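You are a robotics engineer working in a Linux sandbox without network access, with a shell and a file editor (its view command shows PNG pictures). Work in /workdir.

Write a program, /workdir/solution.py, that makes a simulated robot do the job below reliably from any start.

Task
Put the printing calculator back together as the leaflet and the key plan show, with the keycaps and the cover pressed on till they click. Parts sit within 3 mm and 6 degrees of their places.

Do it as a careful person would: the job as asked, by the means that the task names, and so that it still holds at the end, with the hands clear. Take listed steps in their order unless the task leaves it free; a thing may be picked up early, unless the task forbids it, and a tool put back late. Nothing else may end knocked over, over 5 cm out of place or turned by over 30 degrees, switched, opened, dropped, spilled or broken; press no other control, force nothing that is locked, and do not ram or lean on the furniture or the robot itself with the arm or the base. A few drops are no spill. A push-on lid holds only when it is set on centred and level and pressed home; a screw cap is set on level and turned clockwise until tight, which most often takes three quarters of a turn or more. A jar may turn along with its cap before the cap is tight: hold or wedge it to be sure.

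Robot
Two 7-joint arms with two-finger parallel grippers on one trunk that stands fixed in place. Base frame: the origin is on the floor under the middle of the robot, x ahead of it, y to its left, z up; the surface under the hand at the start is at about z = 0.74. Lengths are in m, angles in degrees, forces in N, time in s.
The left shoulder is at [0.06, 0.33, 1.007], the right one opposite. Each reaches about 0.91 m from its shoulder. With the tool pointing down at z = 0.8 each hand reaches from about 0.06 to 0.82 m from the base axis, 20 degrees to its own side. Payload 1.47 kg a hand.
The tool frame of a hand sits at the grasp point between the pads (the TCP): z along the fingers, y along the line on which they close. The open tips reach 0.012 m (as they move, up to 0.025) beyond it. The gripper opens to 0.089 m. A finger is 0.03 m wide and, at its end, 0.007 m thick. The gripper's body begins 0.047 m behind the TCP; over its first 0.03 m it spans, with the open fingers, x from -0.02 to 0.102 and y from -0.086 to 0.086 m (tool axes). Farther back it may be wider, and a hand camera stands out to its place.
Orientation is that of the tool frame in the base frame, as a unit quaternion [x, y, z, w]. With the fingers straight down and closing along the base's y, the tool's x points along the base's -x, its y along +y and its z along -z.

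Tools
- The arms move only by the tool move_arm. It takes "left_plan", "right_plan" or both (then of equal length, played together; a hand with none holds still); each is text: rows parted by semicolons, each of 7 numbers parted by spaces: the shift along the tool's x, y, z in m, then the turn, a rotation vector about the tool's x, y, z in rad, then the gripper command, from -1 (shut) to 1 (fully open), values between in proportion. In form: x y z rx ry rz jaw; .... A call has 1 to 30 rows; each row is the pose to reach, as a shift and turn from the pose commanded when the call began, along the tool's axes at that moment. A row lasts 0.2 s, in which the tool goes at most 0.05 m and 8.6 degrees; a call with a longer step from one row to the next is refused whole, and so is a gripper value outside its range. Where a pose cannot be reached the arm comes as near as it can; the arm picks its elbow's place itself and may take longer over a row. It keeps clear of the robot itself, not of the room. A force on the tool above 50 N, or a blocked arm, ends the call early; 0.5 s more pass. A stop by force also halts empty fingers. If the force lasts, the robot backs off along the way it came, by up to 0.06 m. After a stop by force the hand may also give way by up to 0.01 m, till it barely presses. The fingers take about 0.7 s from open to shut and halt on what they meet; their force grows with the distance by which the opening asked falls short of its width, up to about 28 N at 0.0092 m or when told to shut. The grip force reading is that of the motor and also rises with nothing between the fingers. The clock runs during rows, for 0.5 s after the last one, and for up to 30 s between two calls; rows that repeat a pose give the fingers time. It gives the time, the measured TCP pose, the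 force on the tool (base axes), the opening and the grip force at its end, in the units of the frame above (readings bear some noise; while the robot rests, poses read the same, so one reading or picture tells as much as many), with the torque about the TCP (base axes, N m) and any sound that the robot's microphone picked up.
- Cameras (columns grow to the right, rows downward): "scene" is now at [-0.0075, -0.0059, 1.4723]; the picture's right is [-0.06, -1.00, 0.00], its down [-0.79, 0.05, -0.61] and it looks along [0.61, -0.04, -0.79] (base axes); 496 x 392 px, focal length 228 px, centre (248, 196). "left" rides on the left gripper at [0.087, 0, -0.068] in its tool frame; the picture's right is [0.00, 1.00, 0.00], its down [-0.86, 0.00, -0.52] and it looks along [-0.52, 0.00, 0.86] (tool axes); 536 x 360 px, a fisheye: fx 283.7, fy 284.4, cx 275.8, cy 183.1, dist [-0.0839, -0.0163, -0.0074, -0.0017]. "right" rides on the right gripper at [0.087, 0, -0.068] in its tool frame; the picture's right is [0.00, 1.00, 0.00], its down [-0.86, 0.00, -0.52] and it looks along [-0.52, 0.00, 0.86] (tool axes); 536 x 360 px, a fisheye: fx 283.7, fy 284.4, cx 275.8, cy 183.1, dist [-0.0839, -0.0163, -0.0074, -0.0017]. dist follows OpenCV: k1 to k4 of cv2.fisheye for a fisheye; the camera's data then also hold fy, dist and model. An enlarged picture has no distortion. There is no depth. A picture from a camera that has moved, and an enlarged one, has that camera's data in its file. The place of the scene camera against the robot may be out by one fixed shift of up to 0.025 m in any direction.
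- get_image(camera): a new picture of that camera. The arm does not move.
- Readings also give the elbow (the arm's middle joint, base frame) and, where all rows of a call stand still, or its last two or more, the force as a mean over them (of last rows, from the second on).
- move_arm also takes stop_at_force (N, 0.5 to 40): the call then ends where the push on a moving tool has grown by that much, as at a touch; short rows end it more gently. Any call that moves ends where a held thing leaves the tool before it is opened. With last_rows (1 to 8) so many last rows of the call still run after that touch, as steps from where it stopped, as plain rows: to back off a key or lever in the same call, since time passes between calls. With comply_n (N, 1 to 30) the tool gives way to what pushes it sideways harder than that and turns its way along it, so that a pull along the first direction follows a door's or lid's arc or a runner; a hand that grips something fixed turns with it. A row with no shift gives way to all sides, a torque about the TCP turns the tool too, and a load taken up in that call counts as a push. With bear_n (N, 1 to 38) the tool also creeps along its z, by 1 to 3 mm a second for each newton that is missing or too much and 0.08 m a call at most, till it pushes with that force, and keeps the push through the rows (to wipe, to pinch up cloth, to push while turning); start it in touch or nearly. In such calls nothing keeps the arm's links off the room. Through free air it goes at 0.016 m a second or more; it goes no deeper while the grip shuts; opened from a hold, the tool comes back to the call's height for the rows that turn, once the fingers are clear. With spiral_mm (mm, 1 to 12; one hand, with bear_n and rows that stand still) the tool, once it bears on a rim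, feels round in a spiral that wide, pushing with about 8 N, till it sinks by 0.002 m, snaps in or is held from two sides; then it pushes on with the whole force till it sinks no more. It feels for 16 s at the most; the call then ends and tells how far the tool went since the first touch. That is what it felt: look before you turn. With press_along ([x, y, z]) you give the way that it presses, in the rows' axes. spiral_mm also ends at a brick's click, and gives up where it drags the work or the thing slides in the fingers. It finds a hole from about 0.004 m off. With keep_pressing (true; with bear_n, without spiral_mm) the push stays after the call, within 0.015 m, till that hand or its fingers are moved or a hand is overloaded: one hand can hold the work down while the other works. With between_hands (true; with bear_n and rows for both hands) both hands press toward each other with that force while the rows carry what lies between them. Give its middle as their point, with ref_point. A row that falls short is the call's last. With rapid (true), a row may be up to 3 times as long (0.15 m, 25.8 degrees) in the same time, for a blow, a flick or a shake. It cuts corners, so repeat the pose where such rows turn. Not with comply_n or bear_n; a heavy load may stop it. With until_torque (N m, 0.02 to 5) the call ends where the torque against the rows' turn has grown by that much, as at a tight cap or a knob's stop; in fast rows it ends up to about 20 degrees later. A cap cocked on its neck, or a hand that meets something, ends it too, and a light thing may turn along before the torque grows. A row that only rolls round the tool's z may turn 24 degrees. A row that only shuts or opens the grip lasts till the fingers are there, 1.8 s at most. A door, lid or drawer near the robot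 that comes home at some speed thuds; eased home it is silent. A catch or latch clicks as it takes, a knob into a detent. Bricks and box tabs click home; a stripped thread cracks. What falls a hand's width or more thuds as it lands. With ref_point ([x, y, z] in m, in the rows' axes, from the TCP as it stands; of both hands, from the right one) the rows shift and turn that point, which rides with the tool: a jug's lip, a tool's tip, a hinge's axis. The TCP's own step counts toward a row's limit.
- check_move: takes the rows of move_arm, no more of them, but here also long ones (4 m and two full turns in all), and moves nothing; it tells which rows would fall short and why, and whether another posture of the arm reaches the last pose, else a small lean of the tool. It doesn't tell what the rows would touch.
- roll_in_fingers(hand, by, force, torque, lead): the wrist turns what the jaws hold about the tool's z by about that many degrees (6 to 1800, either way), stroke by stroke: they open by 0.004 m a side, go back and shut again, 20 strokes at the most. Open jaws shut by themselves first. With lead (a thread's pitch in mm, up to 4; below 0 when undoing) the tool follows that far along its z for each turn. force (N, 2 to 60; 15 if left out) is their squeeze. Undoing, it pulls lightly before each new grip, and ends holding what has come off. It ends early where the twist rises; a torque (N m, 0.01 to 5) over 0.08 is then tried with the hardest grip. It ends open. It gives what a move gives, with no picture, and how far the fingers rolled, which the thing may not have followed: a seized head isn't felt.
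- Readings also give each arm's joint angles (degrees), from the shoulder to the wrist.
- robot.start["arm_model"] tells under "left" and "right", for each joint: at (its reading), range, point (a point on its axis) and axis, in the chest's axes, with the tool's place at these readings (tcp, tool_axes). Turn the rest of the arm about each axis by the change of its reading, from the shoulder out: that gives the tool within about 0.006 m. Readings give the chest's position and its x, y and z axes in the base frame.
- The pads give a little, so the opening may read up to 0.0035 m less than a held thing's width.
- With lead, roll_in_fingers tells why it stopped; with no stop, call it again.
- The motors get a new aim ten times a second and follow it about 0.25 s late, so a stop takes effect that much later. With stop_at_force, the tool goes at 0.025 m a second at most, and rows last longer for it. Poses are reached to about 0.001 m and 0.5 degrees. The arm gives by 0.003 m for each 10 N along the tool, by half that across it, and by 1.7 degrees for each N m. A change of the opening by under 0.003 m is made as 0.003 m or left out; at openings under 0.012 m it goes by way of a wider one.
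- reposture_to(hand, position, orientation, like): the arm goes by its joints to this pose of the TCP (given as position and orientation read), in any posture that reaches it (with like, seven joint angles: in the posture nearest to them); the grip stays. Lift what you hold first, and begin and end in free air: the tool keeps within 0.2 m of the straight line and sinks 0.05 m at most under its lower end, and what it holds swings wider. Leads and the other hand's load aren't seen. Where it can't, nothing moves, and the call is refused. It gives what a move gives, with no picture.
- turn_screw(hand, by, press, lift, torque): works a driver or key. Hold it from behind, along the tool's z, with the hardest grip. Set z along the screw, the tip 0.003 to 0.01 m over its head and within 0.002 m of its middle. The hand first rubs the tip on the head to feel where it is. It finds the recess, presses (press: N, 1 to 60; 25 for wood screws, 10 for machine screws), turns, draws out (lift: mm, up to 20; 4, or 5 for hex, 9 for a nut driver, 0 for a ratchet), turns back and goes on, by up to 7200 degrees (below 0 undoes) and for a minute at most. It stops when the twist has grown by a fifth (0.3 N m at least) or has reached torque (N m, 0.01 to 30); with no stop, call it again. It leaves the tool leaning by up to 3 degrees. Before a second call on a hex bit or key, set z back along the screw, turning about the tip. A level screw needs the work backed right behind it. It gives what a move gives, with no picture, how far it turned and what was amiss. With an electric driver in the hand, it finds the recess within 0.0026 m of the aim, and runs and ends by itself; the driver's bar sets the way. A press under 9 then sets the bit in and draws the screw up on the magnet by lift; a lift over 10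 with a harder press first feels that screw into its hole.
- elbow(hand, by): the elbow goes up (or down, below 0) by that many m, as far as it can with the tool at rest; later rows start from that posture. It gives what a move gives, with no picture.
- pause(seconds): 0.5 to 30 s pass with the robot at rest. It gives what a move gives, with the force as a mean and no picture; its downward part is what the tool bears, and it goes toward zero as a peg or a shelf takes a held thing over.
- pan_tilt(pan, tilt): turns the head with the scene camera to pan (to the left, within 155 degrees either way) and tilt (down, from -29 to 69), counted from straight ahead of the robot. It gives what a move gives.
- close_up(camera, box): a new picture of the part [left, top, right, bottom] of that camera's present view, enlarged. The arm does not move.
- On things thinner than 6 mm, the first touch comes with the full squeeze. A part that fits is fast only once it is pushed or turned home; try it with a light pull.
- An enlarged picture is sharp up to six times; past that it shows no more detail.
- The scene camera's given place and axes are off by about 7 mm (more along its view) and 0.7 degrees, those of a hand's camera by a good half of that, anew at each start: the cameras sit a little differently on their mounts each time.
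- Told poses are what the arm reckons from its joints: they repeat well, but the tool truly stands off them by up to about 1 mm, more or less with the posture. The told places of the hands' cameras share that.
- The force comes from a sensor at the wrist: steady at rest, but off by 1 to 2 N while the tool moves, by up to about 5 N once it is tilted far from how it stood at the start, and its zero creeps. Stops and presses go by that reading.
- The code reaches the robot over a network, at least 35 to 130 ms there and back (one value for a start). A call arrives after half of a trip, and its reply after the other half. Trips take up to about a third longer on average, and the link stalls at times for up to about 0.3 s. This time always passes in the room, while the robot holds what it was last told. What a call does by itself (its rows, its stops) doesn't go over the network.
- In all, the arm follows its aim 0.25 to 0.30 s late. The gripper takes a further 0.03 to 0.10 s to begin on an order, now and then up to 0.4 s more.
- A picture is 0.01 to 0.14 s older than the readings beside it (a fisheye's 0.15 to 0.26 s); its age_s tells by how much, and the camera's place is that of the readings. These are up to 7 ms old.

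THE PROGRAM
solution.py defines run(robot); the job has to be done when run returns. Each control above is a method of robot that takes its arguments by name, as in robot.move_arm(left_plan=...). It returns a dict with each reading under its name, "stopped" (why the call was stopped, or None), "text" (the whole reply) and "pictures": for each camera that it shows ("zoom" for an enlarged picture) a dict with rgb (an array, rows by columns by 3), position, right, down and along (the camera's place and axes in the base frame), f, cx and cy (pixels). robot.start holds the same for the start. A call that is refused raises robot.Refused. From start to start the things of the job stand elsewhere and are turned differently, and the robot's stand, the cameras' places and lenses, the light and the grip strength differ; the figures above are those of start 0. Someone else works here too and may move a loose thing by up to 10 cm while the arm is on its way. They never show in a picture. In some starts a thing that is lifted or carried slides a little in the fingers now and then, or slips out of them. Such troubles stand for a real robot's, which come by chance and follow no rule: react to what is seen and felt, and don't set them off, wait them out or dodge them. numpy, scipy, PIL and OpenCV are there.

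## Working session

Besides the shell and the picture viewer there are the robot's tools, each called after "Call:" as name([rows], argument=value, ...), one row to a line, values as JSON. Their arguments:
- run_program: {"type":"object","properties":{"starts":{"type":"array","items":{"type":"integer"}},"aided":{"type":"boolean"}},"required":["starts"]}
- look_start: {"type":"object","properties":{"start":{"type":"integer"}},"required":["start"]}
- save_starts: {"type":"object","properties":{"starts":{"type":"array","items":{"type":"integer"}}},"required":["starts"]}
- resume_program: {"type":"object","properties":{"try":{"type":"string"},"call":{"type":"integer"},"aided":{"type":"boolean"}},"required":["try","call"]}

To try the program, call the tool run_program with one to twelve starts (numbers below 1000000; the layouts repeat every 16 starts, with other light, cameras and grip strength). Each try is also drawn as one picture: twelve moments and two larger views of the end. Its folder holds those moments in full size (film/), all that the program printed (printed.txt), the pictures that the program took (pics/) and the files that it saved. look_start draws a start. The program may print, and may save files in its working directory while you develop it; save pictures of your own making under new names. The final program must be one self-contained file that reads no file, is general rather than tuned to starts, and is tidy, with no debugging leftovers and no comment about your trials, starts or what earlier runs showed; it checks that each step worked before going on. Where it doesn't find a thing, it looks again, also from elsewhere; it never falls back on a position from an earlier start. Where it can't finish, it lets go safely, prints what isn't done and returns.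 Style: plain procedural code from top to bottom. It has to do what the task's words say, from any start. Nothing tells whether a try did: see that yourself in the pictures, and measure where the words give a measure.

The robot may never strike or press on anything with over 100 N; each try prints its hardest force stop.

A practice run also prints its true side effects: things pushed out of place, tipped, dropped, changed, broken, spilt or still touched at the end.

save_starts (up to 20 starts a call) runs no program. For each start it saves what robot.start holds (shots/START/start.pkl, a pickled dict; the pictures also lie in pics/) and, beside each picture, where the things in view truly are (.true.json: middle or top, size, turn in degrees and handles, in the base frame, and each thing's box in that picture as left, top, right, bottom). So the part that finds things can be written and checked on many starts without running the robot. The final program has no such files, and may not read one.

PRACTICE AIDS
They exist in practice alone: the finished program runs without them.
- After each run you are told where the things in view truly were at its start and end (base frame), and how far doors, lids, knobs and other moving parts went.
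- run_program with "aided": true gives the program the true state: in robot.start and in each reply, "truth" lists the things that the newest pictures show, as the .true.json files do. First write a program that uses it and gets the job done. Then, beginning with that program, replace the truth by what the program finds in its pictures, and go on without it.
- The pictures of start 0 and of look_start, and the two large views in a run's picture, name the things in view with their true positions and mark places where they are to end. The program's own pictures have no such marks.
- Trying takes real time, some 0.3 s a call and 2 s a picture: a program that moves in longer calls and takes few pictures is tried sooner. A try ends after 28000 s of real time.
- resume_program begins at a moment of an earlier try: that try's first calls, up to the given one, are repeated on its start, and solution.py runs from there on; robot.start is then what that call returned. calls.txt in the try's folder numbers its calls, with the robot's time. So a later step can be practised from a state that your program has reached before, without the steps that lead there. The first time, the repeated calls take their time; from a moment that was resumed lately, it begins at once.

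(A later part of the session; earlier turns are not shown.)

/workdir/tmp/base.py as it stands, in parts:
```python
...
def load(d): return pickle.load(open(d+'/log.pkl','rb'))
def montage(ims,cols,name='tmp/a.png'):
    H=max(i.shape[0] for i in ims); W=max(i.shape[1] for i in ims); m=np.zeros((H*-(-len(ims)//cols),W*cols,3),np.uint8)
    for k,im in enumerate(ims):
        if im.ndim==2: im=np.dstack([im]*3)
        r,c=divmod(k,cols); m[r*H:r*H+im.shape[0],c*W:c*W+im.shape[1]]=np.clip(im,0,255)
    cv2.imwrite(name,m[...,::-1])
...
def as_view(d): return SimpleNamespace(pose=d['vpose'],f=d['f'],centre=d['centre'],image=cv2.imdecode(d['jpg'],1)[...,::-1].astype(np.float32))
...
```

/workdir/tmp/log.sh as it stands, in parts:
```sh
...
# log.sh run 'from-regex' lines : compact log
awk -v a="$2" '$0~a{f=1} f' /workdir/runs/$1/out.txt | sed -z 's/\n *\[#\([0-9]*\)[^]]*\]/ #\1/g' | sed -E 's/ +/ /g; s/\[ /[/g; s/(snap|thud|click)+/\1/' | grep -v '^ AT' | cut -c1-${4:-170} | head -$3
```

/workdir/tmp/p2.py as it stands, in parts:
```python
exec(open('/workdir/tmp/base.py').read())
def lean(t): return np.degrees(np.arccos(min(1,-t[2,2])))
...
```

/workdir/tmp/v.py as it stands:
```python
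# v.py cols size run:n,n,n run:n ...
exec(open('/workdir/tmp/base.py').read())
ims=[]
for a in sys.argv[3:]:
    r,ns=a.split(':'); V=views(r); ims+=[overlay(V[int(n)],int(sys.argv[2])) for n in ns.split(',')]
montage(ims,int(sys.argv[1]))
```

Call:
run_program(starts=[16,17,18,19,21,23,24,25,26,28,29,31], aided=true)

```text
start 16: the program ran to its end; ended at 823 s after 594 calls; force stops 0; side effects: none; picture: runs/017_start16/film.png
truly, at the start (base frame, m): printing calculator middle [0.545, 0.0, 0.765], turned -90.0 degrees; platen roller middle [0.523, -0.156, 0.751], turned 69.0 degrees; ink cartridge middle [0.618, -0.264, 0.751], turned 113.0 degrees; tally roll middle [0.468, -0.415, 0.764], turned 0.0 degrees; number keycap middle [0.457, 0.298, 0.747], turned -180.0 degrees; number keycap middle [0.551, 0.42, 0.747], turned -39.0 degrees; number keycap middle [0.43, 0.252, 0.747], turned 34.0 degrees; number keycap middle [0.518, 0.298, 0.747], turned 9.0 degrees; number keycap middle [0.408, 0.169, 0.747], turned -5.0 degrees; number keycap middle [0.595, 0.123, 0.747], turned 92.0 degrees; number keycap middle [0.438, 0.212, 0.747], turned 115.0 degrees; number keycap middle [0.385, 0.076, 0.747], turned -138.0 degrees; number keycap middle [0.713, 0.088, 0.747], turned -178.0 degrees; number keycap middle [0.535, 0.245, 0.747], turned 59.0 degrees; number keycap middle [0.646, 0.147, 0.747], turned -52.0 degrees; number keycap middle [0.57, 0.197, 0.747], turned -78.0 degrees
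truly, at the end (base frame, m): printing calculator middle [0.545, 0.0, 0.765], turned -90.0 degrees; tally roll middle [0.638, 0.024, 0.794], turned 90.0 degrees; number keycap middle [0.485, 0.019, 0.781], turned 0.0 degrees; number keycap middle [0.551, 0.42, 0.747], turned -39.0 degrees; number keycap middle [0.43, 0.252, 0.747], turned 34.0 degrees; number keycap middle [0.497, -0.013, 0.777], turned 175.0 degrees; number keycap middle [0.408, 0.169, 0.747], turned -5.0 degrees; number keycap middle [0.524, 0.058, 0.78], turned -88.0 degrees; number keycap middle [0.438, 0.212, 0.747], turned 115.0 degrees; number keycap middle [0.542, 0.142, 0.747], turned -82.0 degrees; number keycap middle [0.535, -0.009, 0.779], turned 115.0 degrees; number keycap middle [0.535, 0.245, 0.747], turned 59.0 degrees; number keycap middle [0.5, 0.16, 0.747], turned -7.0 degrees; number keycap middle [0.57, 0.197, 0.747], turned -78.0 degrees; printer cover middle [0.576, 0.0, 0.785], turned -90.0 degrees

start 17: the program ran to its end; ended at 676 s after 472 calls; force stops 0; side effects: none; picture: runs/017_start17/film.png
truly, at the start (base frame, m): printing calculator middle [0.594, -0.117, 0.765], turned -92.0 degrees; platen roller middle [0.46, -0.278, 0.748], turned 48.0 degrees; ink cartridge middle [0.724, -0.261, 0.751], turned -169.0 degrees; tally roll middle [0.504, -0.488, 0.764], turned 156.0 degrees; number keycap middle [0.704, 0.012, 0.747], turned -15.0 degrees; number keycap middle [0.513, 0.071, 0.747], turned -88.0 degrees; number keycap middle [0.654, 0.326, 0.747], turned 57.0 degrees; number keycap middle [0.567, 0.074, 0.747], turned 33.0 degrees; number keycap middle [0.583, 0.228, 0.747], turned -75.0 degrees; number keycap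 middle [0.431, -0.079, 0.747], turned 34.0 degrees; number keycap middle [0.648, 0.033, 0.747], turned 87.0 degrees; number keycap middle [0.684, 0.109, 0.747], turned -71.0 degrees; number keycap middle [0.57, 0.119, 0.747], turned -123.0 degrees; number keycap middle [0.621, 0.276, 0.747], turned 169.0 degrees; number keycap middle [0.682, 0.174, 0.747], turned -45.0 degrees; number keycap middle [0.552, 0.164, 0.747], turned -156.0 degrees
truly, at the end (base frame, m): printing calculator middle [0.594, -0.117, 0.765], turned -92.0 degrees; tally roll middle [0.764, -0.223, 0.764], turned -7.0 degrees; number keycap middle [0.513, 0.071, 0.747], turned -88.0 degrees; number keycap middle [0.654, 0.326, 0.747], turned 57.0 degrees; number keycap middle [0.648, -0.107, 0.808], turned 31.0 degrees; number keycap middle [0.583, 0.228, 0.747], turned -75.0 degrees; number keycap middle [0.59, 0.019, 0.749], turned 136.0 degrees; number keycap middle [0.46, 0.12, 0.747], turned 42.0 degrees; number keycap middle [0.684, 0.109, 0.747], turned -71.0 degrees; number keycap middle [0.57, 0.119, 0.747], turned -123.0 degrees; number keycap middle [0.621, 0.276, 0.747], turned 169.0 degrees; number keycap middle [0.682, 0.174, 0.747], turned -45.0 degrees; number keycap middle [0.552, 0.164, 0.747], turned -156.0 degrees; printer cover middle [0.625, -0.119, 0.785], turned -92.0 degrees

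start 18: the program ran to its end; ended at 593 s after 416 calls; force stops 0; side effects: calc key seven on the floor; picture: runs/017_start18/film.png
truly, at the start (base frame, m): printing calculator middle [0.602, -0.012, 0.765], turned -90.0 degrees; platen roller middle [0.732, -0.197, 0.748], turned -49.0 degrees; ink cartridge middle [0.775, 0.093, 0.751], turned -179.0 degrees; tally roll middle [0.633, -0.356, 0.766], turned -28.0 degrees; number keycap middle [0.469, 0.299, 0.747], turned 69.0 degrees; number keycap middle [0.626, 0.112, 0.747], turned -21.0 degrees; number keycap middle [0.594, 0.216, 0.747], turned 135.0 degrees; number keycap middle [0.68, 0.202, 0.747], turned 133.0 degrees; number keycap middle [0.542, 0.154, 0.747], turned -19.0 degrees; number keycap middle [0.543, 0.196, 0.747], turned -71.0 degrees; number keycap middle [0.806, 0.193, 0.747], turned 77.0 degrees; number keycap middle [0.697, 0.275, 0.747], turned 166.0 degrees; number keycap middle [0.808, 0.148, 0.747], turned 102.0 degrees; number keycap middle [0.696, 0.122, 0.747], turned 86.0 degrees; number keycap middle [0.608, 0.263, 0.747], turned 89.0 degrees; number keycap middle [0.65, 0.347, 0.747], turned 19.0 degrees
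truly, at the end (base frame, m): printing calculator middle [0.602, -0.012, 0.765], turned -90.0 degrees; platen roller middle [0.632, 0.014, 0.784], turned 90.0 degrees; ink cartridge middle [0.657, 0.025, 0.788], turned -90.0 degrees; tally roll middle [0.633, -0.356, 0.766], turned -28.0 degrees; number keycap middle [0.469, 0.299, 0.747], turned 69.0 degrees; number keycap middle [0.626, 0.112, 0.747], turned -21.0 degrees; number keycap middle [0.594, 0.216, 0.747], turned 135.0 degrees; number keycap middle [0.604, -0.022, 0.777], turned -122.0 degrees; number keycap middle [0.542, 0.154, 0.747], turned -19.0 degrees; number keycap middle [0.541, 0.28, 0.749], turned 77.0 degrees; number keycap middle [0.697, 0.275, 0.747], turned 166.0 degrees; number keycap middle [0.808, 0.148, 0.747], turned 102.0 degrees; number keycap middle [0.696, 0.122, 0.747], turned 86.0 degrees; number keycap middle [0.608, 0.263, 0.747], turned 89.0 degrees; number keycap middle [0.65, 0.347, 0.747], turned 19.0 degrees; printer cover middle [0.677, -0.039, 0.801], turned -85.0 degrees

start 19: the program ran to its end; ended at 855 s after 653 calls; force stops 0; side effects: none; picture: runs/017_start19/film.png
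truly, at the start (base frame, m): printing calculator middle [0.647, 0.063, 0.765], turned -95.0 degrees; platen roller middle [0.5, -0.265, 0.748], turned -170.0 degrees; ink cartridge middle [0.76, 0.196, 0.751], turned -12.0 degrees; tally roll middle [0.498, -0.13, 0.764], turned -1.0 degrees; number keycap middle [0.55, 0.217, 0.747], turned 60.0 degrees; number keycap middle [0.808, 0.132, 0.747], turned 11.0 degrees; number keycap middle [0.526, 0.3, 0.747], turned 146.0 degrees; number keycap middle [0.658, 0.392, 0.747], turned -40.0 degrees; number keycap middle [0.503, 0.419, 0.747], turned -36.0 degrees; number keycap middle [0.653, 0.317, 0.747], turned 106.0 degrees; number keycap middle [0.583, 0.266, 0.747], turned -51.0 degrees; number keycap middle [0.663, 0.212, 0.747], turned 115.0 degrees; number keycap middle [0.519, -0.059, 0.747], turned -152.0 degrees; number keycap middle [0.488, 0.114, 0.747], turned 127.0 degrees; number keycap middle [0.739, 0.339, 0.747], turned -11.0 degrees; number keycap middle [0.592, 0.217, 0.747], turned -83.0 degrees
truly, at the end (base frame, m):

start 21: the program ran to its end; ended at 515 s after 408 calls; force stops 0; side effects: none; picture: runs/017_start21/film.png
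truly, at the start (base frame, m): printing calculator middle [0.585, -0.103, 0.765], turned -92.0 degrees; platen roller middle [0.398, -0.011, 0.748], turned 83.0 degrees; ink cartridge middle [0.504, -0.501, 0.751], turned -139.0 degrees; tally roll middle [0.591, -0.25, 0.764], turned -27.0 degrees; number keycap middle [0.537, 0.032, 0.747], turned 138.0 degrees; number keycap middle [0.53, 0.111, 0.747], turned 172.0 degrees; number keycap middle [0.486, 0.048, 0.747], turned 28.0 degrees; number keycap middle [0.398, 0.339, 0.747], turned -19.0 degrees; number keycap middle [0.659, 0.114, 0.747], turned -121.0 degrees; number keycap middle [0.416, 0.146, 0.747], turned -137.0 degrees; number keycap middle [0.533, 0.244, 0.747], turned 177.0 degrees; number keycap middle [0.456, 0.24, 0.747], turned -42.0 degrees; number keycap middle [0.412, -0.096, 0.747], turned -127.0 degrees; number keycap middle [0.672, 0.281, 0.747], turned 141.0 degrees; number keycap middle [0.672, 0.186, 0.747], turned -132.0 degrees; number keycap middle [0.374, 0.082, 0.747], turned 160.0 degrees
truly, at the end (base frame, m):

start 23: the program ran to its end; ended at 739 s after 539 calls; force stops 0; side effects: none; picture: runs/017_start23/film.png
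truly, at the start (base frame, m): printing calculator middle [0.515, -0.059, 0.765], turned -94.0 degrees; platen roller middle [0.696, -0.147, 0.748], turned -122.0 degrees; ink cartridge middle [0.592, -0.205, 0.751], turned 81.0 degrees; tally roll middle [0.712, -0.306, 0.764], turned 167.0 degrees; number keycap middle [0.463, 0.064, 0.747], turned 62.0 degrees; number keycap middle [0.507, 0.066, 0.747], turned -137.0 degrees; number keycap middle [0.625, 0.212, 0.747], turned 132.0 degrees; number keycap middle [0.566, 0.234, 0.747], turned -42.0 degrees; number keycap middle [0.705, -0.024, 0.747], turned -104.0 degrees; number keycap middle [0.529, 0.183, 0.747], turned 172.0 degrees; number keycap middle [0.575, 0.179, 0.747], turned 155.0 degrees; number keycap middle [0.557, 0.071, 0.747], turned 71.0 degrees; number keycap middle [0.356, -0.064, 0.747], turned 130.0 degrees; number keycap middle [0.458, 0.287, 0.747], turned -84.0 degrees; number keycap middle [0.619, 0.321, 0.747], turned -28.0 degrees; number keycap middle [0.419, 0.113, 0.747], turned -147.0 degrees
truly, at the end (base frame, m):

start 24: the program ran to its end; ended at 633 s after 449 calls; force stops 0; side effects: none; picture: runs/017_start24/film.png
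truly, at the start (base frame, m): printing calculator middle [0.556, -0.075, 0.765], turned -92.0 degrees; platen roller middle [0.503, -0.423, 0.75], turned 105.0 degrees; ink cartridge middle [0.403, -0.341, 0.751], turned -148.0 degrees; tally roll middle [0.445, -0.234, 0.766], turned 163.0 degrees; number keycap middle [0.41, 0.298, 0.747], turned 148.0 degrees; number keycap middle [0.529, 0.081, 0.747], turned -136.0 degrees; number keycap middle [0.653, 0.071, 0.747], turned -164.0 degrees; number keycap middle [0.522, 0.281, 0.747], turned -146.0 degrees; number keycap middle [0.479, 0.22, 0.747], turned 127.0 degrees; number keycap middle [0.618, 0.25, 0.747], turned 68.0 degrees; number keycap middle [0.564, 0.161, 0.747], turned 44.0 degrees; number keycap middle [0.589, 0.389, 0.747], turned 41.0 degrees; number keycap middle [0.611, 0.138, 0.747], turned -82.0 degrees; number keycap middle [0.378, -0.042, 0.747], turned -148.0 degrees; number keycap middle [0.58, 0.282, 0.747], turned 82.0 degrees; number keycap middle [0.385, 0.025, 0.747], turned -43.0 degrees
truly, at the end (base frame, m): printing calculator middle [0.556, -0.075, 0.765], turned -92.0 degrees; ink cartridge middle [0.528, -0.191, 0.758], turned 80.0 degrees; tally roll middle [0.445, -0.234, 0.766], turned 163.0 degrees; number keycap middle [0.41, 0.298, 0.747], turned 148.0 degrees; number keycap middle [0.518, 0.097, 0.747], turned -150.0 degrees; number keycap middle [0.541, 0.054, 0.749], turned -92.0 degrees; number keycap middle [0.479, 0.22, 0.747], turned 127.0 degrees; number keycap middle [0.546, -0.03, 0.781], turned 95.0 degrees; number keycap middle [0.564, 0.161, 0.747], turned 44.0 degrees; number keycap middle [0.589, 0.389, 0.747], turned 41.0 degrees; number keycap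 middle [0.611, 0.138, 0.747], turned -82.0 degrees; number keycap middle [0.378, -0.042, 0.747], turned -148.0 degrees; number keycap middle [0.58, 0.282, 0.747], turned 82.0 degrees; number keycap middle [0.385, 0.025, 0.747], turned -43.0 degrees; printer cover middle [0.589, -0.034, 0.793], turned -109.0 degrees

start 25: the program ran to its end; ended at 571 s after 435 calls; force stops 0; side effects: none; picture: runs/017_start25/film.png
truly, at the start (base frame, m): printing calculator middle [0.484, -0.017, 0.765], turned -82.0 degrees; platen roller middle [0.324, -0.079, 0.748], turned -92.0 degrees; ink cartridge middle [0.527, -0.305, 0.751], turned 119.0 degrees; tally roll middle [0.674, -0.121, 0.764], turned -102.0 degrees; number keycap middle [0.503, 0.215, 0.747], turned -123.0 degrees; number keycap middle [0.324, 0.071, 0.747], turned 38.0 degrees; number keycap middle [0.654, 0.158, 0.747], turned -108.0 degrees; number keycap middle [0.335, 0.117, 0.747], turned -56.0 degrees; number keycap middle [0.394, 0.171, 0.747], turned 104.0 degrees; number keycap middle [0.454, 0.232, 0.747], turned -93.0 degrees; number keycap middle [0.517, 0.396, 0.747], turned 147.0 degrees; number keycap middle [0.427, 0.326, 0.747], turned 98.0 degrees; number keycap middle [0.507, 0.175, 0.747], turned 155.0 degrees; number keycap middle [0.392, 0.13, 0.747], turned -52.0 degrees; number keycap middle [0.567, 0.226, 0.747], turned -162.0 degrees; number keycap middle [0.651, 0.291, 0.747], turned 160.0 degrees
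truly, at the end (base frame, m):

start 26: the program ran to its end; ended at 568 s after 394 calls; force stops 0; side effects: none; picture: runs/017_start26/film.png
truly, at the start (base frame, m): printing calculator middle [0.53, -0.151, 0.765], turned 89.0 degrees; platen roller middle [0.343, -0.376, 0.748], turned -32.0 degrees; ink cartridge middle [0.522, -0.513, 0.751], turned 124.0 degrees; tally roll middle [0.447, -0.455, 0.767], turned -103.0 degrees; number keycap middle [0.507, 0.164, 0.747], turned -165.0 degrees; number keycap middle [0.495, 0.102, 0.747], turned -91.0 degrees; number keycap middle [0.651, 0.001, 0.747], turned -94.0 degrees; number keycap middle [0.532, 0.009, 0.747], turned 157.0 degrees; number keycap middle [0.423, -0.023, 0.747], turned -164.0 degrees; number keycap middle [0.547, 0.072, 0.747], turned -25.0 degrees; number keycap middle [0.68, 0.097, 0.747], turned 26.0 degrees; number keycap middle [0.346, -0.155, 0.747], turned -125.0 degrees; number keycap middle [0.414, 0.021, 0.747], turned 162.0 degrees; number keycap middle [0.46, 0.273, 0.747], turned -129.0 degrees; number keycap middle [0.442, 0.202, 0.747], turned -173.0 degrees; number keycap middle [0.652, 0.168, 0.747], turned 170.0 degrees
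truly, at the end (base frame, m): printing calculator middle [0.53, -0.151, 0.765], turned 89.0 degrees; platen roller middle [0.499, -0.173, 0.784], turned 89.0 degrees; ink cartridge middle [0.523, -0.19, 0.783], turned 103.0 degrees; tally roll middle [0.447, -0.455, 0.767], turned -103.0 degrees; number keycap middle [0.507, 0.164, 0.747], turned -165.0 degrees; number keycap middle [0.495, 0.102, 0.747], turned -91.0 degrees; number keycap middle [0.599, 0.078, 0.747], turned 151.0 degrees; number keycap middle [0.423, -0.023, 0.747], turned -164.0 degrees; number keycap middle [0.496, -0.271, 0.749], turned -11.0 degrees; number keycap middle [0.346, -0.155, 0.747], turned -125.0 degrees; number keycap middle [0.414, 0.021, 0.747], turned 162.0 degrees; number keycap middle [0.46, 0.273, 0.747], turned -129.0 degrees; number keycap middle [0.48, 0.04, 0.749], turned 142.0 degrees; number keycap middle [0.652, 0.168, 0.747], turned 170.0 degrees; printer cover middle [0.511, -0.135, 0.802], turned 57.0 degrees; roller rest middle [0.44, -0.35, 0.746], turned -90.0 degrees

start 28: the program ran to its end; ended at 645 s after 464 calls; force stops 0; side effects: none; picture: runs/017_start28/film.png
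truly, at the start (base frame, m): printing calculator middle [0.593, -0.074, 0.765], turned -91.0 degrees; platen roller middle [0.772, -0.051, 0.748], turned -92.0 degrees; ink cartridge middle [0.675, -0.261, 0.751], turned -43.0 degrees; tally roll middle [0.755, -0.237, 0.764], turned 131.0 degrees; number keycap middle [0.712, 0.228, 0.747], turned -179.0 degrees; number keycap middle [0.656, 0.216, 0.747], turned -51.0 degrees; number keycap middle [0.689, 0.044, 0.747], turned 46.0 degrees; number keycap middle [0.599, 0.23, 0.747], turned -154.0 degrees; number keycap middle [0.612, 0.156, 0.747], turned 156.0 degrees; number keycap middle [0.532, 0.128, 0.747], turned 2.0 degrees; number keycap middle [0.508, 0.067, 0.747], turned 3.0 degrees; number keycap middle [0.423, 0.288, 0.747], turned 25.0 degrees; number keycap middle [0.439, 0.125, 0.747], turned 151.0 degrees; number keycap middle [0.724, 0.091, 0.747], turned -101.0 degrees; number keycap middle [0.448, 0.078, 0.747], turned -68.0 degrees; number keycap middle [0.593, 0.062, 0.747], turned -126.0 degrees
truly, at the end (base frame, m): printing calculator middle [0.593, -0.074, 0.765], turned -91.0 degrees; ink cartridge middle [0.624, -0.118, 0.781], turned 89.0 degrees; tally roll middle [0.755, -0.237, 0.764], turned 131.0 degrees; number keycap middle [0.712, 0.228, 0.747], turned -179.0 degrees; number keycap middle [0.656, 0.216, 0.747], turned -51.0 degrees; number keycap middle [0.506, -0.112, 0.795], turned 124.0 degrees; number keycap middle [0.612, 0.156, 0.747], turned 156.0 degrees; number keycap middle [0.547, 0.06, 0.749], turned -107.0 degrees; number keycap middle [0.508, 0.067, 0.747], turned 3.0 degrees; number keycap middle [0.423, 0.288, 0.747], turned 25.0 degrees; number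 keycap middle [0.439, 0.125, 0.747], turned 151.0 degrees; number keycap middle [0.48, 0.18, 0.749], turned -113.0 degrees; number keycap middle [0.593, 0.062, 0.747], turned -126.0 degrees; printer cover middle [0.617, -0.043, 0.796], turned -91.0 degrees

start 29: the program ran to its end; ended at 884 s after 635 calls; force stops 0; side effects: none; picture: runs/017_start29/film.png
truly, at the start (base frame, m): printing calculator middle [0.455, -0.059, 0.765], turned 70.0 degrees; platen roller middle [0.35, -0.253, 0.748], turned 10.0 degrees; ink cartridge middle [0.679, -0.246, 0.751], turned -86.0 degrees; tally roll middle [0.428, -0.529, 0.764], turned 160.0 degrees; number keycap middle [0.381, 0.198, 0.747], turned -160.0 degrees; number keycap middle [0.427, 0.15, 0.747], turned -47.0 degrees; number keycap middle [0.558, 0.087, 0.747], turned 179.0 degrees; number keycap middle [0.334, 0.228, 0.747], turned 0.0 degrees; number keycap middle [0.461, 0.198, 0.747], turned -120.0 degrees; number keycap middle [0.663, -0.027, 0.747], turned -14.0 degrees; number keycap middle [0.326, 0.147, 0.747], turned -90.0 degrees; number keycap middle [0.502, 0.185, 0.747], turned -136.0 degrees; number keycap middle [0.626, 0.233, 0.747], turned -141.0 degrees; number keycap middle [0.459, 0.111, 0.747], turned 106.0 degrees; number keycap middle [0.561, 0.155, 0.747], turned 79.0 degrees; number keycap middle [0.55, 0.222, 0.747], turned -67.0 degrees
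truly, at the end (base frame, m): printing calculator middle [0.455, -0.059, 0.765], turned 70.0 degrees; platen roller middle [0.418, -0.07, 0.784], turned 70.0 degrees; ink cartridge middle [0.44, -0.007, 0.781], turned -109.0 degrees; tally roll middle [0.359, -0.051, 0.794], turned -110.0 degrees; number keycap middle [0.381, 0.198, 0.747], turned -160.0 degrees; number keycap middle [0.427, 0.15, 0.747], turned -47.0 degrees; number keycap middle [0.558, 0.087, 0.747], turned 179.0 degrees; number keycap middle [0.464, -0.267, 0.753], turned -125.0 degrees; number keycap middle [0.461, 0.198, 0.747], turned -120.0 degrees; number keycap middle [0.465, -0.095, 0.782], turned 69.0 degrees; number keycap middle [0.501, -0.179, 0.749], turned 11.0 degrees; number keycap middle [0.517, -0.027, 0.793], turned 94.0 degrees; number keycap middle [0.62, 0.038, 0.747], turned 34.0 degrees; number keycap middle [0.55, 0.222, 0.747], turned -67.0 degrees; printer cover middle [0.426, -0.049, 0.785], turned 70.0 degrees; roller rest middle [0.44, -0.3, 0.746], turned -90.0 degrees

start 31: the program ran to its end; ended at 846 s after 632 calls; force stops 0; side effects: none; picture: runs/017_start31/film.png
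truly, at the start (base frame, m): printing calculator middle [0.54, 0.064, 0.765], turned -176.0 degrees; platen roller middle [0.72, -0.096, 0.748], turned -156.0 degrees; ink cartridge middle [0.43, -0.149, 0.751], turned -91.0 degrees; tally roll middle [0.457, -0.247, 0.764], turned 102.0 degrees; number keycap middle [0.695, 0.003, 0.747], turned -65.0 degrees; number keycap middle [0.413, 0.185, 0.747], turned 150.0 degrees; number keycap middle [0.733, 0.232, 0.747], turned -129.0 degrees; number keycap middle [0.658, 0.354, 0.747], turned 160.0 degrees; number keycap middle [0.74, 0.302, 0.747], turned 170.0 degrees; number keycap middle [0.498, 0.333, 0.747], turned 156.0 degrees; number keycap middle [0.678, 0.206, 0.747], turned 128.0 degrees; number keycap middle [0.457, 0.271, 0.747], turned 106.0 degrees; number keycap middle [0.408, 0.0, 0.747], turned -107.0 degrees; number keycap middle [0.5, 0.261, 0.747], turned -89.0 degrees; number keycap middle [0.747, 0.138, 0.747], turned 134.0 degrees; number keycap middle [0.645, 0.277, 0.747], turned 26.0 degrees
truly, at the end (base frame, m): printing calculator middle [0.54, 0.064, 0.765], turned -176.0 degrees; tally roll middle [0.571, -0.027, 0.794], turned -175.0 degrees; number keycap middle [0.611, 0.14, 0.779], turned -100.0 degrees; number keycap middle [0.701, 0.08, 0.747], turned 60.0 degrees; number keycap middle [0.5, 0.221, 0.749], turned 146.0 degrees; number keycap middle [0.57, 0.088, 0.78], turned -175.0 degrees; number keycap middle [0.74, 0.302, 0.747], turned 170.0 degrees; number keycap middle [0.597, 0.09, 0.78], turned -176.0 degrees; number keycap middle [0.678, 0.206, 0.747], turned 128.0 degrees; number keycap middle [0.674, 0.035, 0.747], turned -77.0 degrees; number keycap middle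 [0.543, 0.085, 0.78], turned -176.0 degrees; number keycap middle [0.5, 0.262, 0.747], turned -89.0 degrees; number keycap middle [0.747, 0.138, 0.747], turned 134.0 degrees; number keycap middle [0.549, 0.154, 0.779], turned -138.0 degrees; printer cover middle [0.543, 0.033, 0.785], turned -175.0 degrees
```

```bash
cd /workdir; for d in runs/017_*; do echo "## $d"; grep -h "TURN\|RECORD" $d/out.txt | sed -E "s/'name': '[a-z ]*', //; s/'size': \[[^]]*\], //; s/, 'foot_top.*//; s/ +/ /g" | cut -c1-140; done
```

```text
## runs/017_start16
TURN 0 from [ 0. -0. 1.] to [-1. 0. 0.] cpu 0.6243945599999989
TURN result True ([0.499, 0.16, 0.749], 90, -7.0) [500. 160. 749.]
TURN 0 from [-1. 0. 0.] to [ 0. 0. -1.] cpu 0.4480887020000033
TURN result True ([0.5, 0.16, 0.747], 180, 173.0) [500. 160. 747.5]
TURN 0 from [ 0. 0. -1.] to [1. 0. 0.] cpu 3.9325479970000004
TURN result True ([0.5, 0.159, 0.749], 90, -7.0) [500. 160. 749.]
TURN 0 from [1. 0. 0.] to [0. 0. 1.] cpu 0.39898088700000045
TURN result True ([0.5, 0.16, 0.747], 0, -7.0) [500. 160. 747.5]
RECORD 8 drop {'centre': [0.509, -0.012, 0.779], 'yaw': 173.0, 'tilt': 172
RECORD 9 drop {'centre': [0.497, -0.013, 0.777], 'yaw': 175.0, 'tilt': 180
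RECORD 4 drop {'centre': [0.542, 0.142, 0.747], 'yaw': -82.0, 'tilt': 0
RECORD 5 drop {'centre': [0.485, 0.019, 0.781], 'yaw': 0.0, 'tilt': 94
## runs/017_start17
TURN . from [-0. -0. 1.] to [0. 1. 0.] cpu 0.9413387680000014
TURN result True ([0.454, 0.125, 0.749], 90, 42.0) [460. 120. 749.]
TURN . from [0. 1. 0.] to [ 0. 0. -1.] cpu 0.4298046250000027
TURN result False ([0.454, 0.125, 0.749], 90, 42.0) [460. 120. 747.5]
TURN . from [0. 1. 0.] to [0. 0. 1.] cpu 0.2586791900000023
TURN result True ([0.46, 0.121, 0.747], 0, 42.0) [460. 120. 747.5]
TURN . from [0. 0. 1.] to [0. 0. 1.] cpu 0.2093834490000006
TURN result True ([0.46, 0.12, 0.747], 0, 42.0) [460. 120. 747.5]
RECORD roll drop {'centre': [0.764, -0.223, 0.764], 'yaw': -7.0, 'tilt': 168
RECORD 7 drop {'centre': [0.59, 0.019, 0.749], 'yaw': 136.0, 'tilt': 90
RECORD 8 drop {'centre': [0.648, -0.107, 0.808], 'yaw': 31.0, 'tilt': 90
## runs/017_start18
TURN . from [-0. 0. 1.] to [0. 1. 0.] cpu 0.22758234199999805
TURN result True ([0.54, 0.28, 0.749], 90, 77.0) [540. 280. 749.]
TURN . from [0. 1. 0.] to [ 0. 0. -1.] cpu 0.20343804200000193
TURN result True ([0.54, 0.28, 0.747], 180, 77.0) [540. 280. 747.5]
TURN . from [ 0. 0. -1.] to [0. 1. 0.] cpu 6.661512702000003
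TURN result False ([0.54, 0.28, 0.747], 180, 77.0) [540. 280. 749.]
TURN . from [ 0. -0. -1.] to [-1. 0. 0.] cpu 6.540413853
TURN result True ([0.541, 0.28, 0.749], 90, 77.0) [540. 280. 749.]
RECORD cartridge drop {'centre': [0.657, 0.026, 0.788], 'yaw': -90.0, 'tilt': 150
RECORD cover drop None
RECORD 7 drop None
RECORD 8 drop {'centre': [0.604, -0.022, 0.777], 'yaw': -122.0, 'tilt': 0
## runs/017_start19
TURN cartridge from [-0. 0. 1.] to [1. 0. 0.] cpu 0.32620859500000066
TURN result True ([0.48, 0.0, 0.753], 90, -147.0) [480. 0. 753.]
TURN cartridge from [1. 0. 0.] to None cpu 0.17077501400000017
TURN cartridge from [1. 0. 0.] to [0. 0. 1.] cpu 0.395232656000001
TURN result False ([0.48, 0.0, 0.753], 90, -147.0) [ 700. -220. 751.1]
TURN cartridge from [-1. -0. 0.] to [-1. -0. 0.] cpu 4.208246639000002
TURN result False ([0.48, 0.0, 0.753], 90, -147.0) [ 520. -360. 753.]
RECORD 6 drop {'centre': [0.673, 0.245, 0.749], 'yaw': -123.0, 'tilt': 90
RECORD 1 drop {'centre': [0.589, 0.057, 0.779], 'yaw': 120.0, 'tilt': 90
RECORD 2 drop None
RECORD 3 drop None
## runs/017_start21
TURN 0 from [0. 0. 1.] to [ 0. -1. 0.] cpu 0.8346997499999986
TURN result True ([0.6, 0.059, 0.749], 90, -42.0) [600. 60. 749.]
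TURN 0 from [ 0. -1. 0.] to None cpu 0.31159852000000043
TURN 0 from [ 0. -1. 0.] to [0. 0. 1.] cpu 0.320239217000001
TURN result False ([0.6, 0.059, 0.749], 90, -42.0) [600. 60. 747.5]
TURN 0 from [-0. -1. 0.] to [0. 0. 1.] cpu 0.3136391389999993
TURN result False ([0.6, 0.059, 0.749], 90, -42.0) [600. 60. 747.5]
RECORD cartridge drop {'centre': [0.614, -0.145, 0.788], 'yaw': -103.0, 'tilt': 155
RECORD cover drop {'centre': [0.613, -0.095, 0.793], 'yaw': -102.0, 'tilt': 19
RECORD 7 drop {'centre': [0.522, -0.058, 0.781], 'yaw': 150.0, 'tilt': 104
RECORD 8 drop None
## runs/017_start23
TURN 00 from [ 0. -0. 1.] to [ 0. -1. 0.] cpu 1.035047574
TURN result True ([0.5, 0.12, 0.749], 90, -92.0) [500. 120. 749.]
TURN 00 from [ 0. -1. 0.] to [ 0. 0. -1.] cpu 0.4007725260000008
TURN result True None [500. 120. 747.5]
TURN 00 from [ 0. 0. -1.] to [ 0. -1. 0.] cpu 5.590364236999996
TURN result True ([0.501, 0.12, 0.749], 90, -92.0) [500. 120. 749.]
TURN 00 from [ 0. -1. 0.] to [0. 0. 1.] cpu 0.1139036659999988
TURN result False ([0.501, 0.12, 0.749], 90, -92.0) [500. 120. 747.5]
RECORD 8 drop {'centre': [0.501, 0.12, 0.749], 'yaw': -92.0, 'tilt': 90
RECORD 9 drop {'centre': [0.449, -0.009, 0.781], 'yaw': -79.0, 'tilt': 76
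RECORD 4 drop {'centre': [0.498, 0.094, 0.747], 'yaw': 24.0, 'tilt': 180
RECORD 5 drop None
## runs/017_start24
TURN cartridge from [ 0. -0. 1.] to [-1. -0. 0.] cpu 1.426373821000002
TURN result True ([0.44, 0.078, 0.753], 90, -148.0) [440. 80. 753.]
TURN cartridge from [-1. -0. 0.] to [ 0. -0. -1.] cpu 0.4131677699999976
TURN result True ([0.44, 0.081, 0.751], 180, -41.0) [440. 80. 751.1]
TURN cartridge from [ 0. -0. -1.] to [1. 0. 0.] cpu 12.559204253
TURN result True ([0.441, 0.081, 0.753], 90, -177.0) [440. 80. 753.]
TURN cartridge from [1. 0. 0.] to [0. 0. 1.] cpu 0.5970958400000015
TURN result True ([0.441, 0.08, 0.751], 0, -161.0) [440. 80. 751.1]
RECORD cartridge drop {'centre': [0.528, -0.191, 0.758], 'yaw': 80.0, 'tilt': 89
RECORD cover drop None
RECORD 7 drop {'centre': [0.549, -0.028, 0.781], 'yaw': -179.0, 'tilt': 106
RECORD 8 drop {'centre': [0.518, 0.097, 0.747], 'yaw': -150.0, 'tilt': 0
## runs/017_start25
TURN . from [-0. -0. 1.] to [-1. 0. 0.] cpu 1.3448931369999997
TURN result True ([0.46, 0.12, 0.749], 90, 147.0) [460. 120. 749.]
TURN . from [-1. 0. 0.] to None cpu 0.27696224199999975
TURN . from [-1. 0. 0.] to [0. 0. 1.] cpu 0.40566900399999994
TURN result True ([0.46, 0.12, 0.747], 0, -168.0) [460. 120. 747.5]
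TURN . from [0. 0. 1.] to [0. 0. 1.] cpu 0.2342463119999998
TURN result True ([0.46, 0.12, 0.747], 0, 147.0) [460. 120. 747.5]
RECORD 7 drop None
RECORD 8 drop None
RECORD 4 drop None
## runs/017_start26
TURN 0 from [-0. 0. 1.] to [-1. 0. 0.] cpu 1.3961093930000033
TURN result True ([0.481, 0.039, 0.749], 90, 142.0) [480. 40. 749.]
TURN 0 from [-1. 0. 0.] to [ 0. 0. -1.] cpu 0.3189506249999994
TURN result True ([0.48, 0.04, 0.747], 180, -38.0) [480. 40. 747.5]
TURN 0 from [ 0. 0. -1.] to [-1. 0. 0.] cpu 10.018169189999998
TURN result False ([0.48, 0.04, 0.747], 180, -38.0) [480. 40. 749.]
TURN 0 from [ 0. 0. -1.] to [0. 1. 0.] cpu 9.958437079
TURN result True ([0.599, 0.078, 0.747], 0, 151.0) [480. 40. 749.]
RECORD cartridge drop {'centre': [0.526, -0.183, 0.783], 'yaw': 131.0, 'tilt': 90
RECORD cover drop {'centre': [0.511, -0.135, 0.802], 'yaw': 57.0, 'tilt': 17
RECORD 7 drop {'centre': [0.599, 0.078, 0.747], 'yaw': 151.0, 'tilt': 0
## runs/017_start28
TURN 0 from [ 0. -0. 1.] to [0. 1. 0.] cpu 1.4224897710000022
TURN result True ([0.48, 0.18, 0.749], 90, -113.0) [480. 180. 749.]
TURN 0 from [0. 1. 0.] to [ 0. 0. -1.] cpu 0.18718310999999943
TURN result True ([0.48, 0.181, 0.747], 180, -113.0) [480. 180. 747.5]
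TURN 0 from [ 0. 0. -1.] to [0. 1. 0.] cpu 8.134638128000002
TURN result False ([0.48, 0.181, 0.747], 180, -113.0) [480. 180. 749.]
TURN 0 from [ 0. -0. -1.] to [1. 0. 0.] cpu 7.803125846
TURN result True ([0.48, 0.18, 0.749], 90, -113.0) [480. 180. 749.]
RECORD cover drop {'centre': [0.617, -0.043, 0.796], 'yaw': -91.0, 'tilt': 10
RECORD 7 drop {'centre': [0.547, 0.06, 0.749], 'yaw': -107.0, 'tilt': 90
RECORD 8 drop {'centre': [0.506, -0.112, 0.795], 'yaw': 124.0, 'tilt': 90
## runs/017_start29
TURN 0 from [0. 0. 1.] to [0. 1. 0.] cpu 1.1647218830000021
TURN result True ([0.619, 0.038, 0.749], 90, 169.0) [620. 40. 749.]
TURN 0 from [0. 1. 0.] to [ 0. 0. -1.] cpu 0.32039467600000293
TURN result True ([0.62, 0.038, 0.747], 180, -146.0) [620. 40. 747.5]
TURN 0 from [ 0. 0. -1.] to [0. 1. 0.] cpu 2.779244912000003
TURN result True ([0.579, 0.159, 0.749], 90, -56.0) [580. 160. 749.]
TURN 0 from [0. 1. 0.] to [0. 0. 1.] cpu 0.3904967940000006
TURN result True ([0.62, 0.038, 0.747], 0, 34.0) [620. 40. 747.5]
RECORD 7 drop {'centre': [0.465, -0.095, 0.782], 'yaw': 69.0, 'tilt': 0
RECORD 8 drop {'centre': [0.464, -0.267, 0.753], 'yaw': -125.0, 'tilt': 90
RECORD 9 drop {'centre': [0.517, -0.027, 0.793], 'yaw': 94.0, 'tilt': 180
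RECORD 4 drop {'centre': [0.501, -0.179, 0.749], 'yaw': 11.0, 'tilt': 90
## runs/017_start31
TURN 00 from [ 0. -0. 1.] to [ 0. -1. 0.] cpu 1.039857118999997
TURN result True ([0.582, 0.26, 0.749], 90, 60.0) [580. 260. 749.]
TURN 00 from [ 0. -1. 0.] to [ 0. 0. -1.] cpu 0.10111141200000162
TURN result False ([0.582, 0.26, 0.749], 90, 60.0) [580. 260. 747.5]
TURN 00 from [ 0. -1. 0.] to [0. 0. 1.] cpu 0.2330367200000012
TURN result True ([0.58, 0.261, 0.747], 0, 60.0) [580. 260. 747.5]
TURN 00 from [0. 0. 1.] to [0. 0. 1.] cpu 0.2428180530000006
TURN result True ([0.701, 0.08, 0.747], 0, 60.0) [700. 80. 747.5]
RECORD 4 drop {'centre': [0.674, 0.035, 0.747], 'yaw': -77.0, 'tilt': 180
RECORD 5 drop {'centre': [0.611, 0.14, 0.779], 'yaw': -100.0, 'tilt': 90
RECORD 6 drop {'centre': [0.55, 0.155, 0.779], 'yaw': -138.0, 'tilt': 90
RECORD 1 drop {'centre': [0.5, 0.221, 0.749], 'yaw': 146.0, 'tilt': 90
```

```bash
cd /workdir; for s in 17 18 19 21 23 26 28 31; do echo "## $s"; sed -z 's/\n *\[#\([0-9]*\)[^]]*\]/ #\1/g' runs/017_start$s/out.txt | sed -E 's/ +/ /g; s/\[ /[/g; s/(snap|thud|click)+/\1/' | awk '/^TURN [^r]/{buf=""} {buf=buf"\n"$0} /TURN result False/{print buf}' | grep -v "^TURN\|^$" | cut -c1-190; done
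```

```text
## 17
 plan . left cost 13.9 [0. 18.51 -22.24 27.41 -27.41 86.94] [235. -78.] [541. -17.] [460. 120. 747.5]
 located . score 0.95 share 1.00 [453.77 126.05 748.96 85.57 32.76 32.79] off [-6.23 6.05 -0.04] up [0. 1. 0.] #19
 read . 0.10 facing 0.12
## 18
 plan . left cost 13.6 [0. 18.51 -22.24 27.41 -27.41 86.94] [580. -6.] [265. -43.] [540. 280. 749.]
 located . score 0.64 share 0.81 [541.52 279.47 747.87 -141.49 -111.25 0.03] off [1.52 -0.53 0.37] up [-0. -0. -1.] #20
 read socket 0.95 facing -0.50
## 19
 plan cartridge right cost 13.5 [-14.41 0. 18.49 0. 145. -0. ] [313. -28.] [609. 72.] [700. -220. 751.1]
 located cartridge score 0.86 share 0.95 [479.85 -1.26 752.73 -25.42 87.32 25.43] off [-0.15 -1.26 -0.27] up [-1. -0. 0.] #20
 plan cartridge right cost 9.0 [-16.59 0. -16.31 83.11 -0. 159.66] [323. -10.] [256. -22.] [520. -360. 753.]
 located cartridge score 0.83 share 0.92 [479.95 -1.27 752.58 25.52 -87.26 25.56] off [0.1 -0.01 -0.15] up [1. -0. 0.] #21
## 21
 plan 0 left cost 13.9 [-0. -20.74 20.01 -94.15 -94.15 -49.01] [593. 64.] [373. -52.] [600. 60. 747.5]
 located 0 score 0.76 share 0.58 [600. 60.2 748.82 -85.35 33.66 -33.67] off [-0. 0.2 -0.18] up [0. -1. 0.] #19
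 read 0 0.96 facing 0.88
 plan 0 left cost 13.8 [-0. -20.74 20.01 -94.15 -94.15 -49.01] [594. 63.] [373. -54.] [600. 60. 747.5]
 located 0 score 0.76 share 0.58 [600.27 60.41 749.34 -85.52 33.05 -33.03] off [1.42 0.68 0.14] up [-0. -1. 0.] #23
 read 0 0.94 facing 0.88
## 23
 plan 00 left cost 13.9 [-0. -20.74 20.01 -94.15 -94.15 -49.01] [575. 21.] [269. -73.] [500. 120. 747.5]
 located 00 score 0.89 share 0.58 [500.51 119.89 748.99 -68.28 70.82 -70.82] off [0.51 -0.11 -0.01] up [-0. -1. 0.] #21
 read 00 0.96 facing 0.90
## 26
 plan 0 left cost 13.5 [-20.74 0. -20.01 0. 55. -0. ] [291. -20.] [610. -3.] [480. 40. 749.]
 located 0 score 1.02 share 1.00 [479.33 39.77 747.65 -170.14 58.77 0.01] off [-0.67 -0.23 0.15] up [-0. 0. -1.] #20
 read socket 0.97 facing -0.98
## 28
 plan 0 left cost 13.6 [0. 20.74 -20.01 42.89 42.89 -82.39] [239. -27.] [545. -3.] [480. 180. 749.]
 located 0 score 1.01 share 1.00 [480.3 180.3 747.67 99.34 -150.1 -0.01] off [0.3 0.3 0.17] up [0. 0. -1.] #21
 read socket 0.93 facing -0.99
## 31
 plan 00 left cost 14.0 [-0. -20.74 -20.01 -42.89 42.89 82.39] [613. -20.] [303. -71.] [580. 260. 747.5]
 located 00 score 0.60 share 0.60 [583.71 258.19 749.27 -80.92 -46.7 46.71] off [3.71 -1.81 0.27] up [-0. -1. 0.] #19
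 read socket 0.81 facing -0.89
```

```bash
cd /workdir; python tmp/v.py 4 380 017_start17:18,19 017_start18:20 017_start19:20 017_start21:19 017_start23:21 017_start26:20 017_start31:19
```

```text
(no output)
```

View /workdir/tmp/a.png

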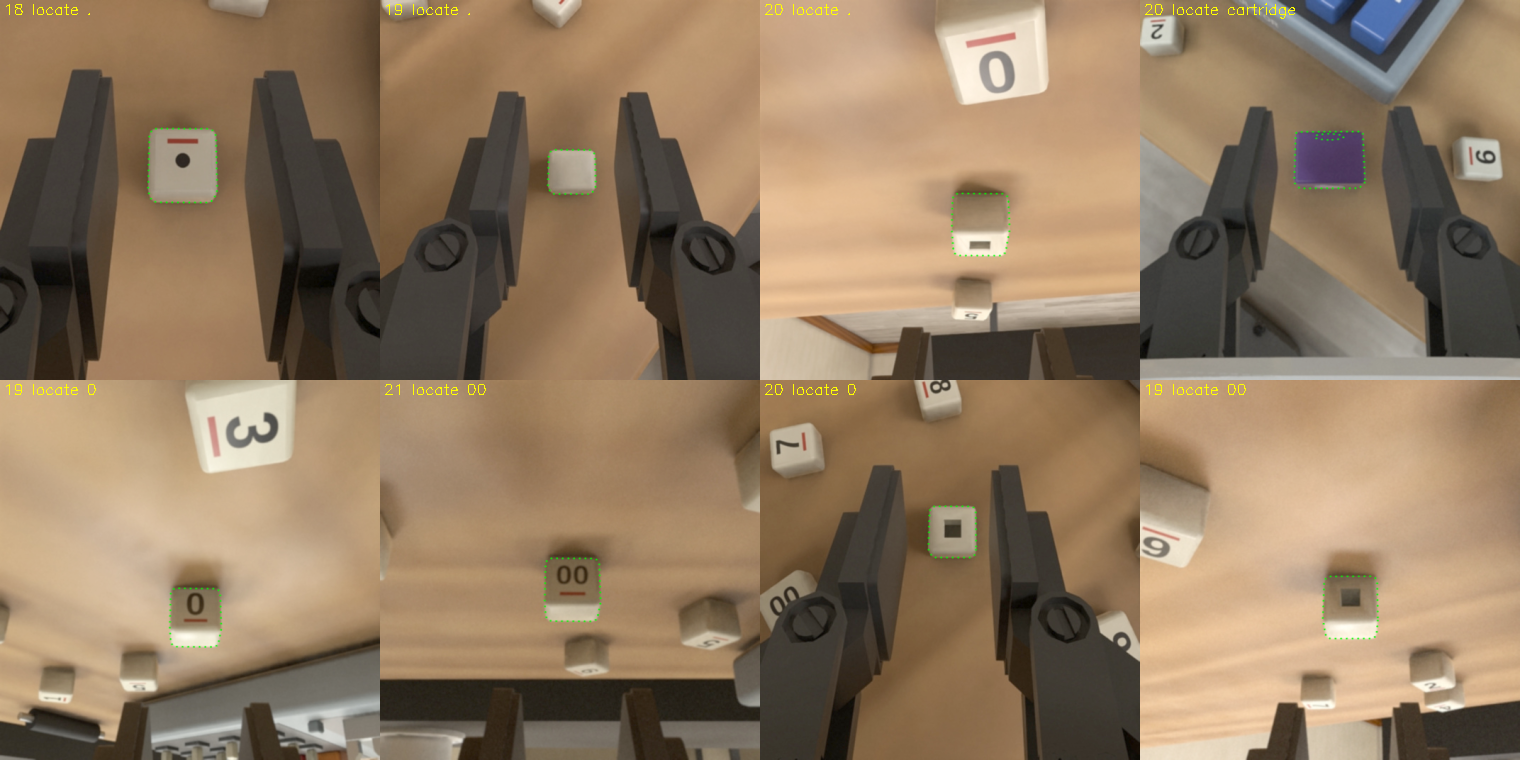

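```bash
cd /workdir; cat > tmp/d0.py <<'EOF'
exec(open('/workdir/tmp/base.py').read())
def drops():
    out=[]
    for d in sorted(glob.glob('runs/01[78]_start*')):
        if not os.path.exists(d+'/drops.pkl'): continue
        with open(d+'/drops.pkl','rb') as f:
            while True:
                try: r=pickle.load(f)
                except EOFError: break
                r['run']=d[5:]; out.append(r)
    return out
D=drops()
def gam(im): return np.clip(255*(im/255)**0.75,0,255).astype(np.uint8).copy()
def label(im,t): cv2.putText(im,t,(3,14),0,0.5,(255,255,0),1); return im
EOF
cat > tmp/d1.py <<'EOF'
exec(open('/workdir/tmp/d0.py').read())
ims=[]
for i,r in enumerate(D):
    if r['zoom']:
        v=as_view(r['zoom'][0]); im=cv2.resize(gam(v.image),(250,250),interpolation=cv2.INTER_AREA); ims.append(label(im,'%d %s %d'%(i,r['name'],len(r['zoom']))))
montage(ims,6)
EOF
python tmp/d1.py
```

```text
(no output)
```

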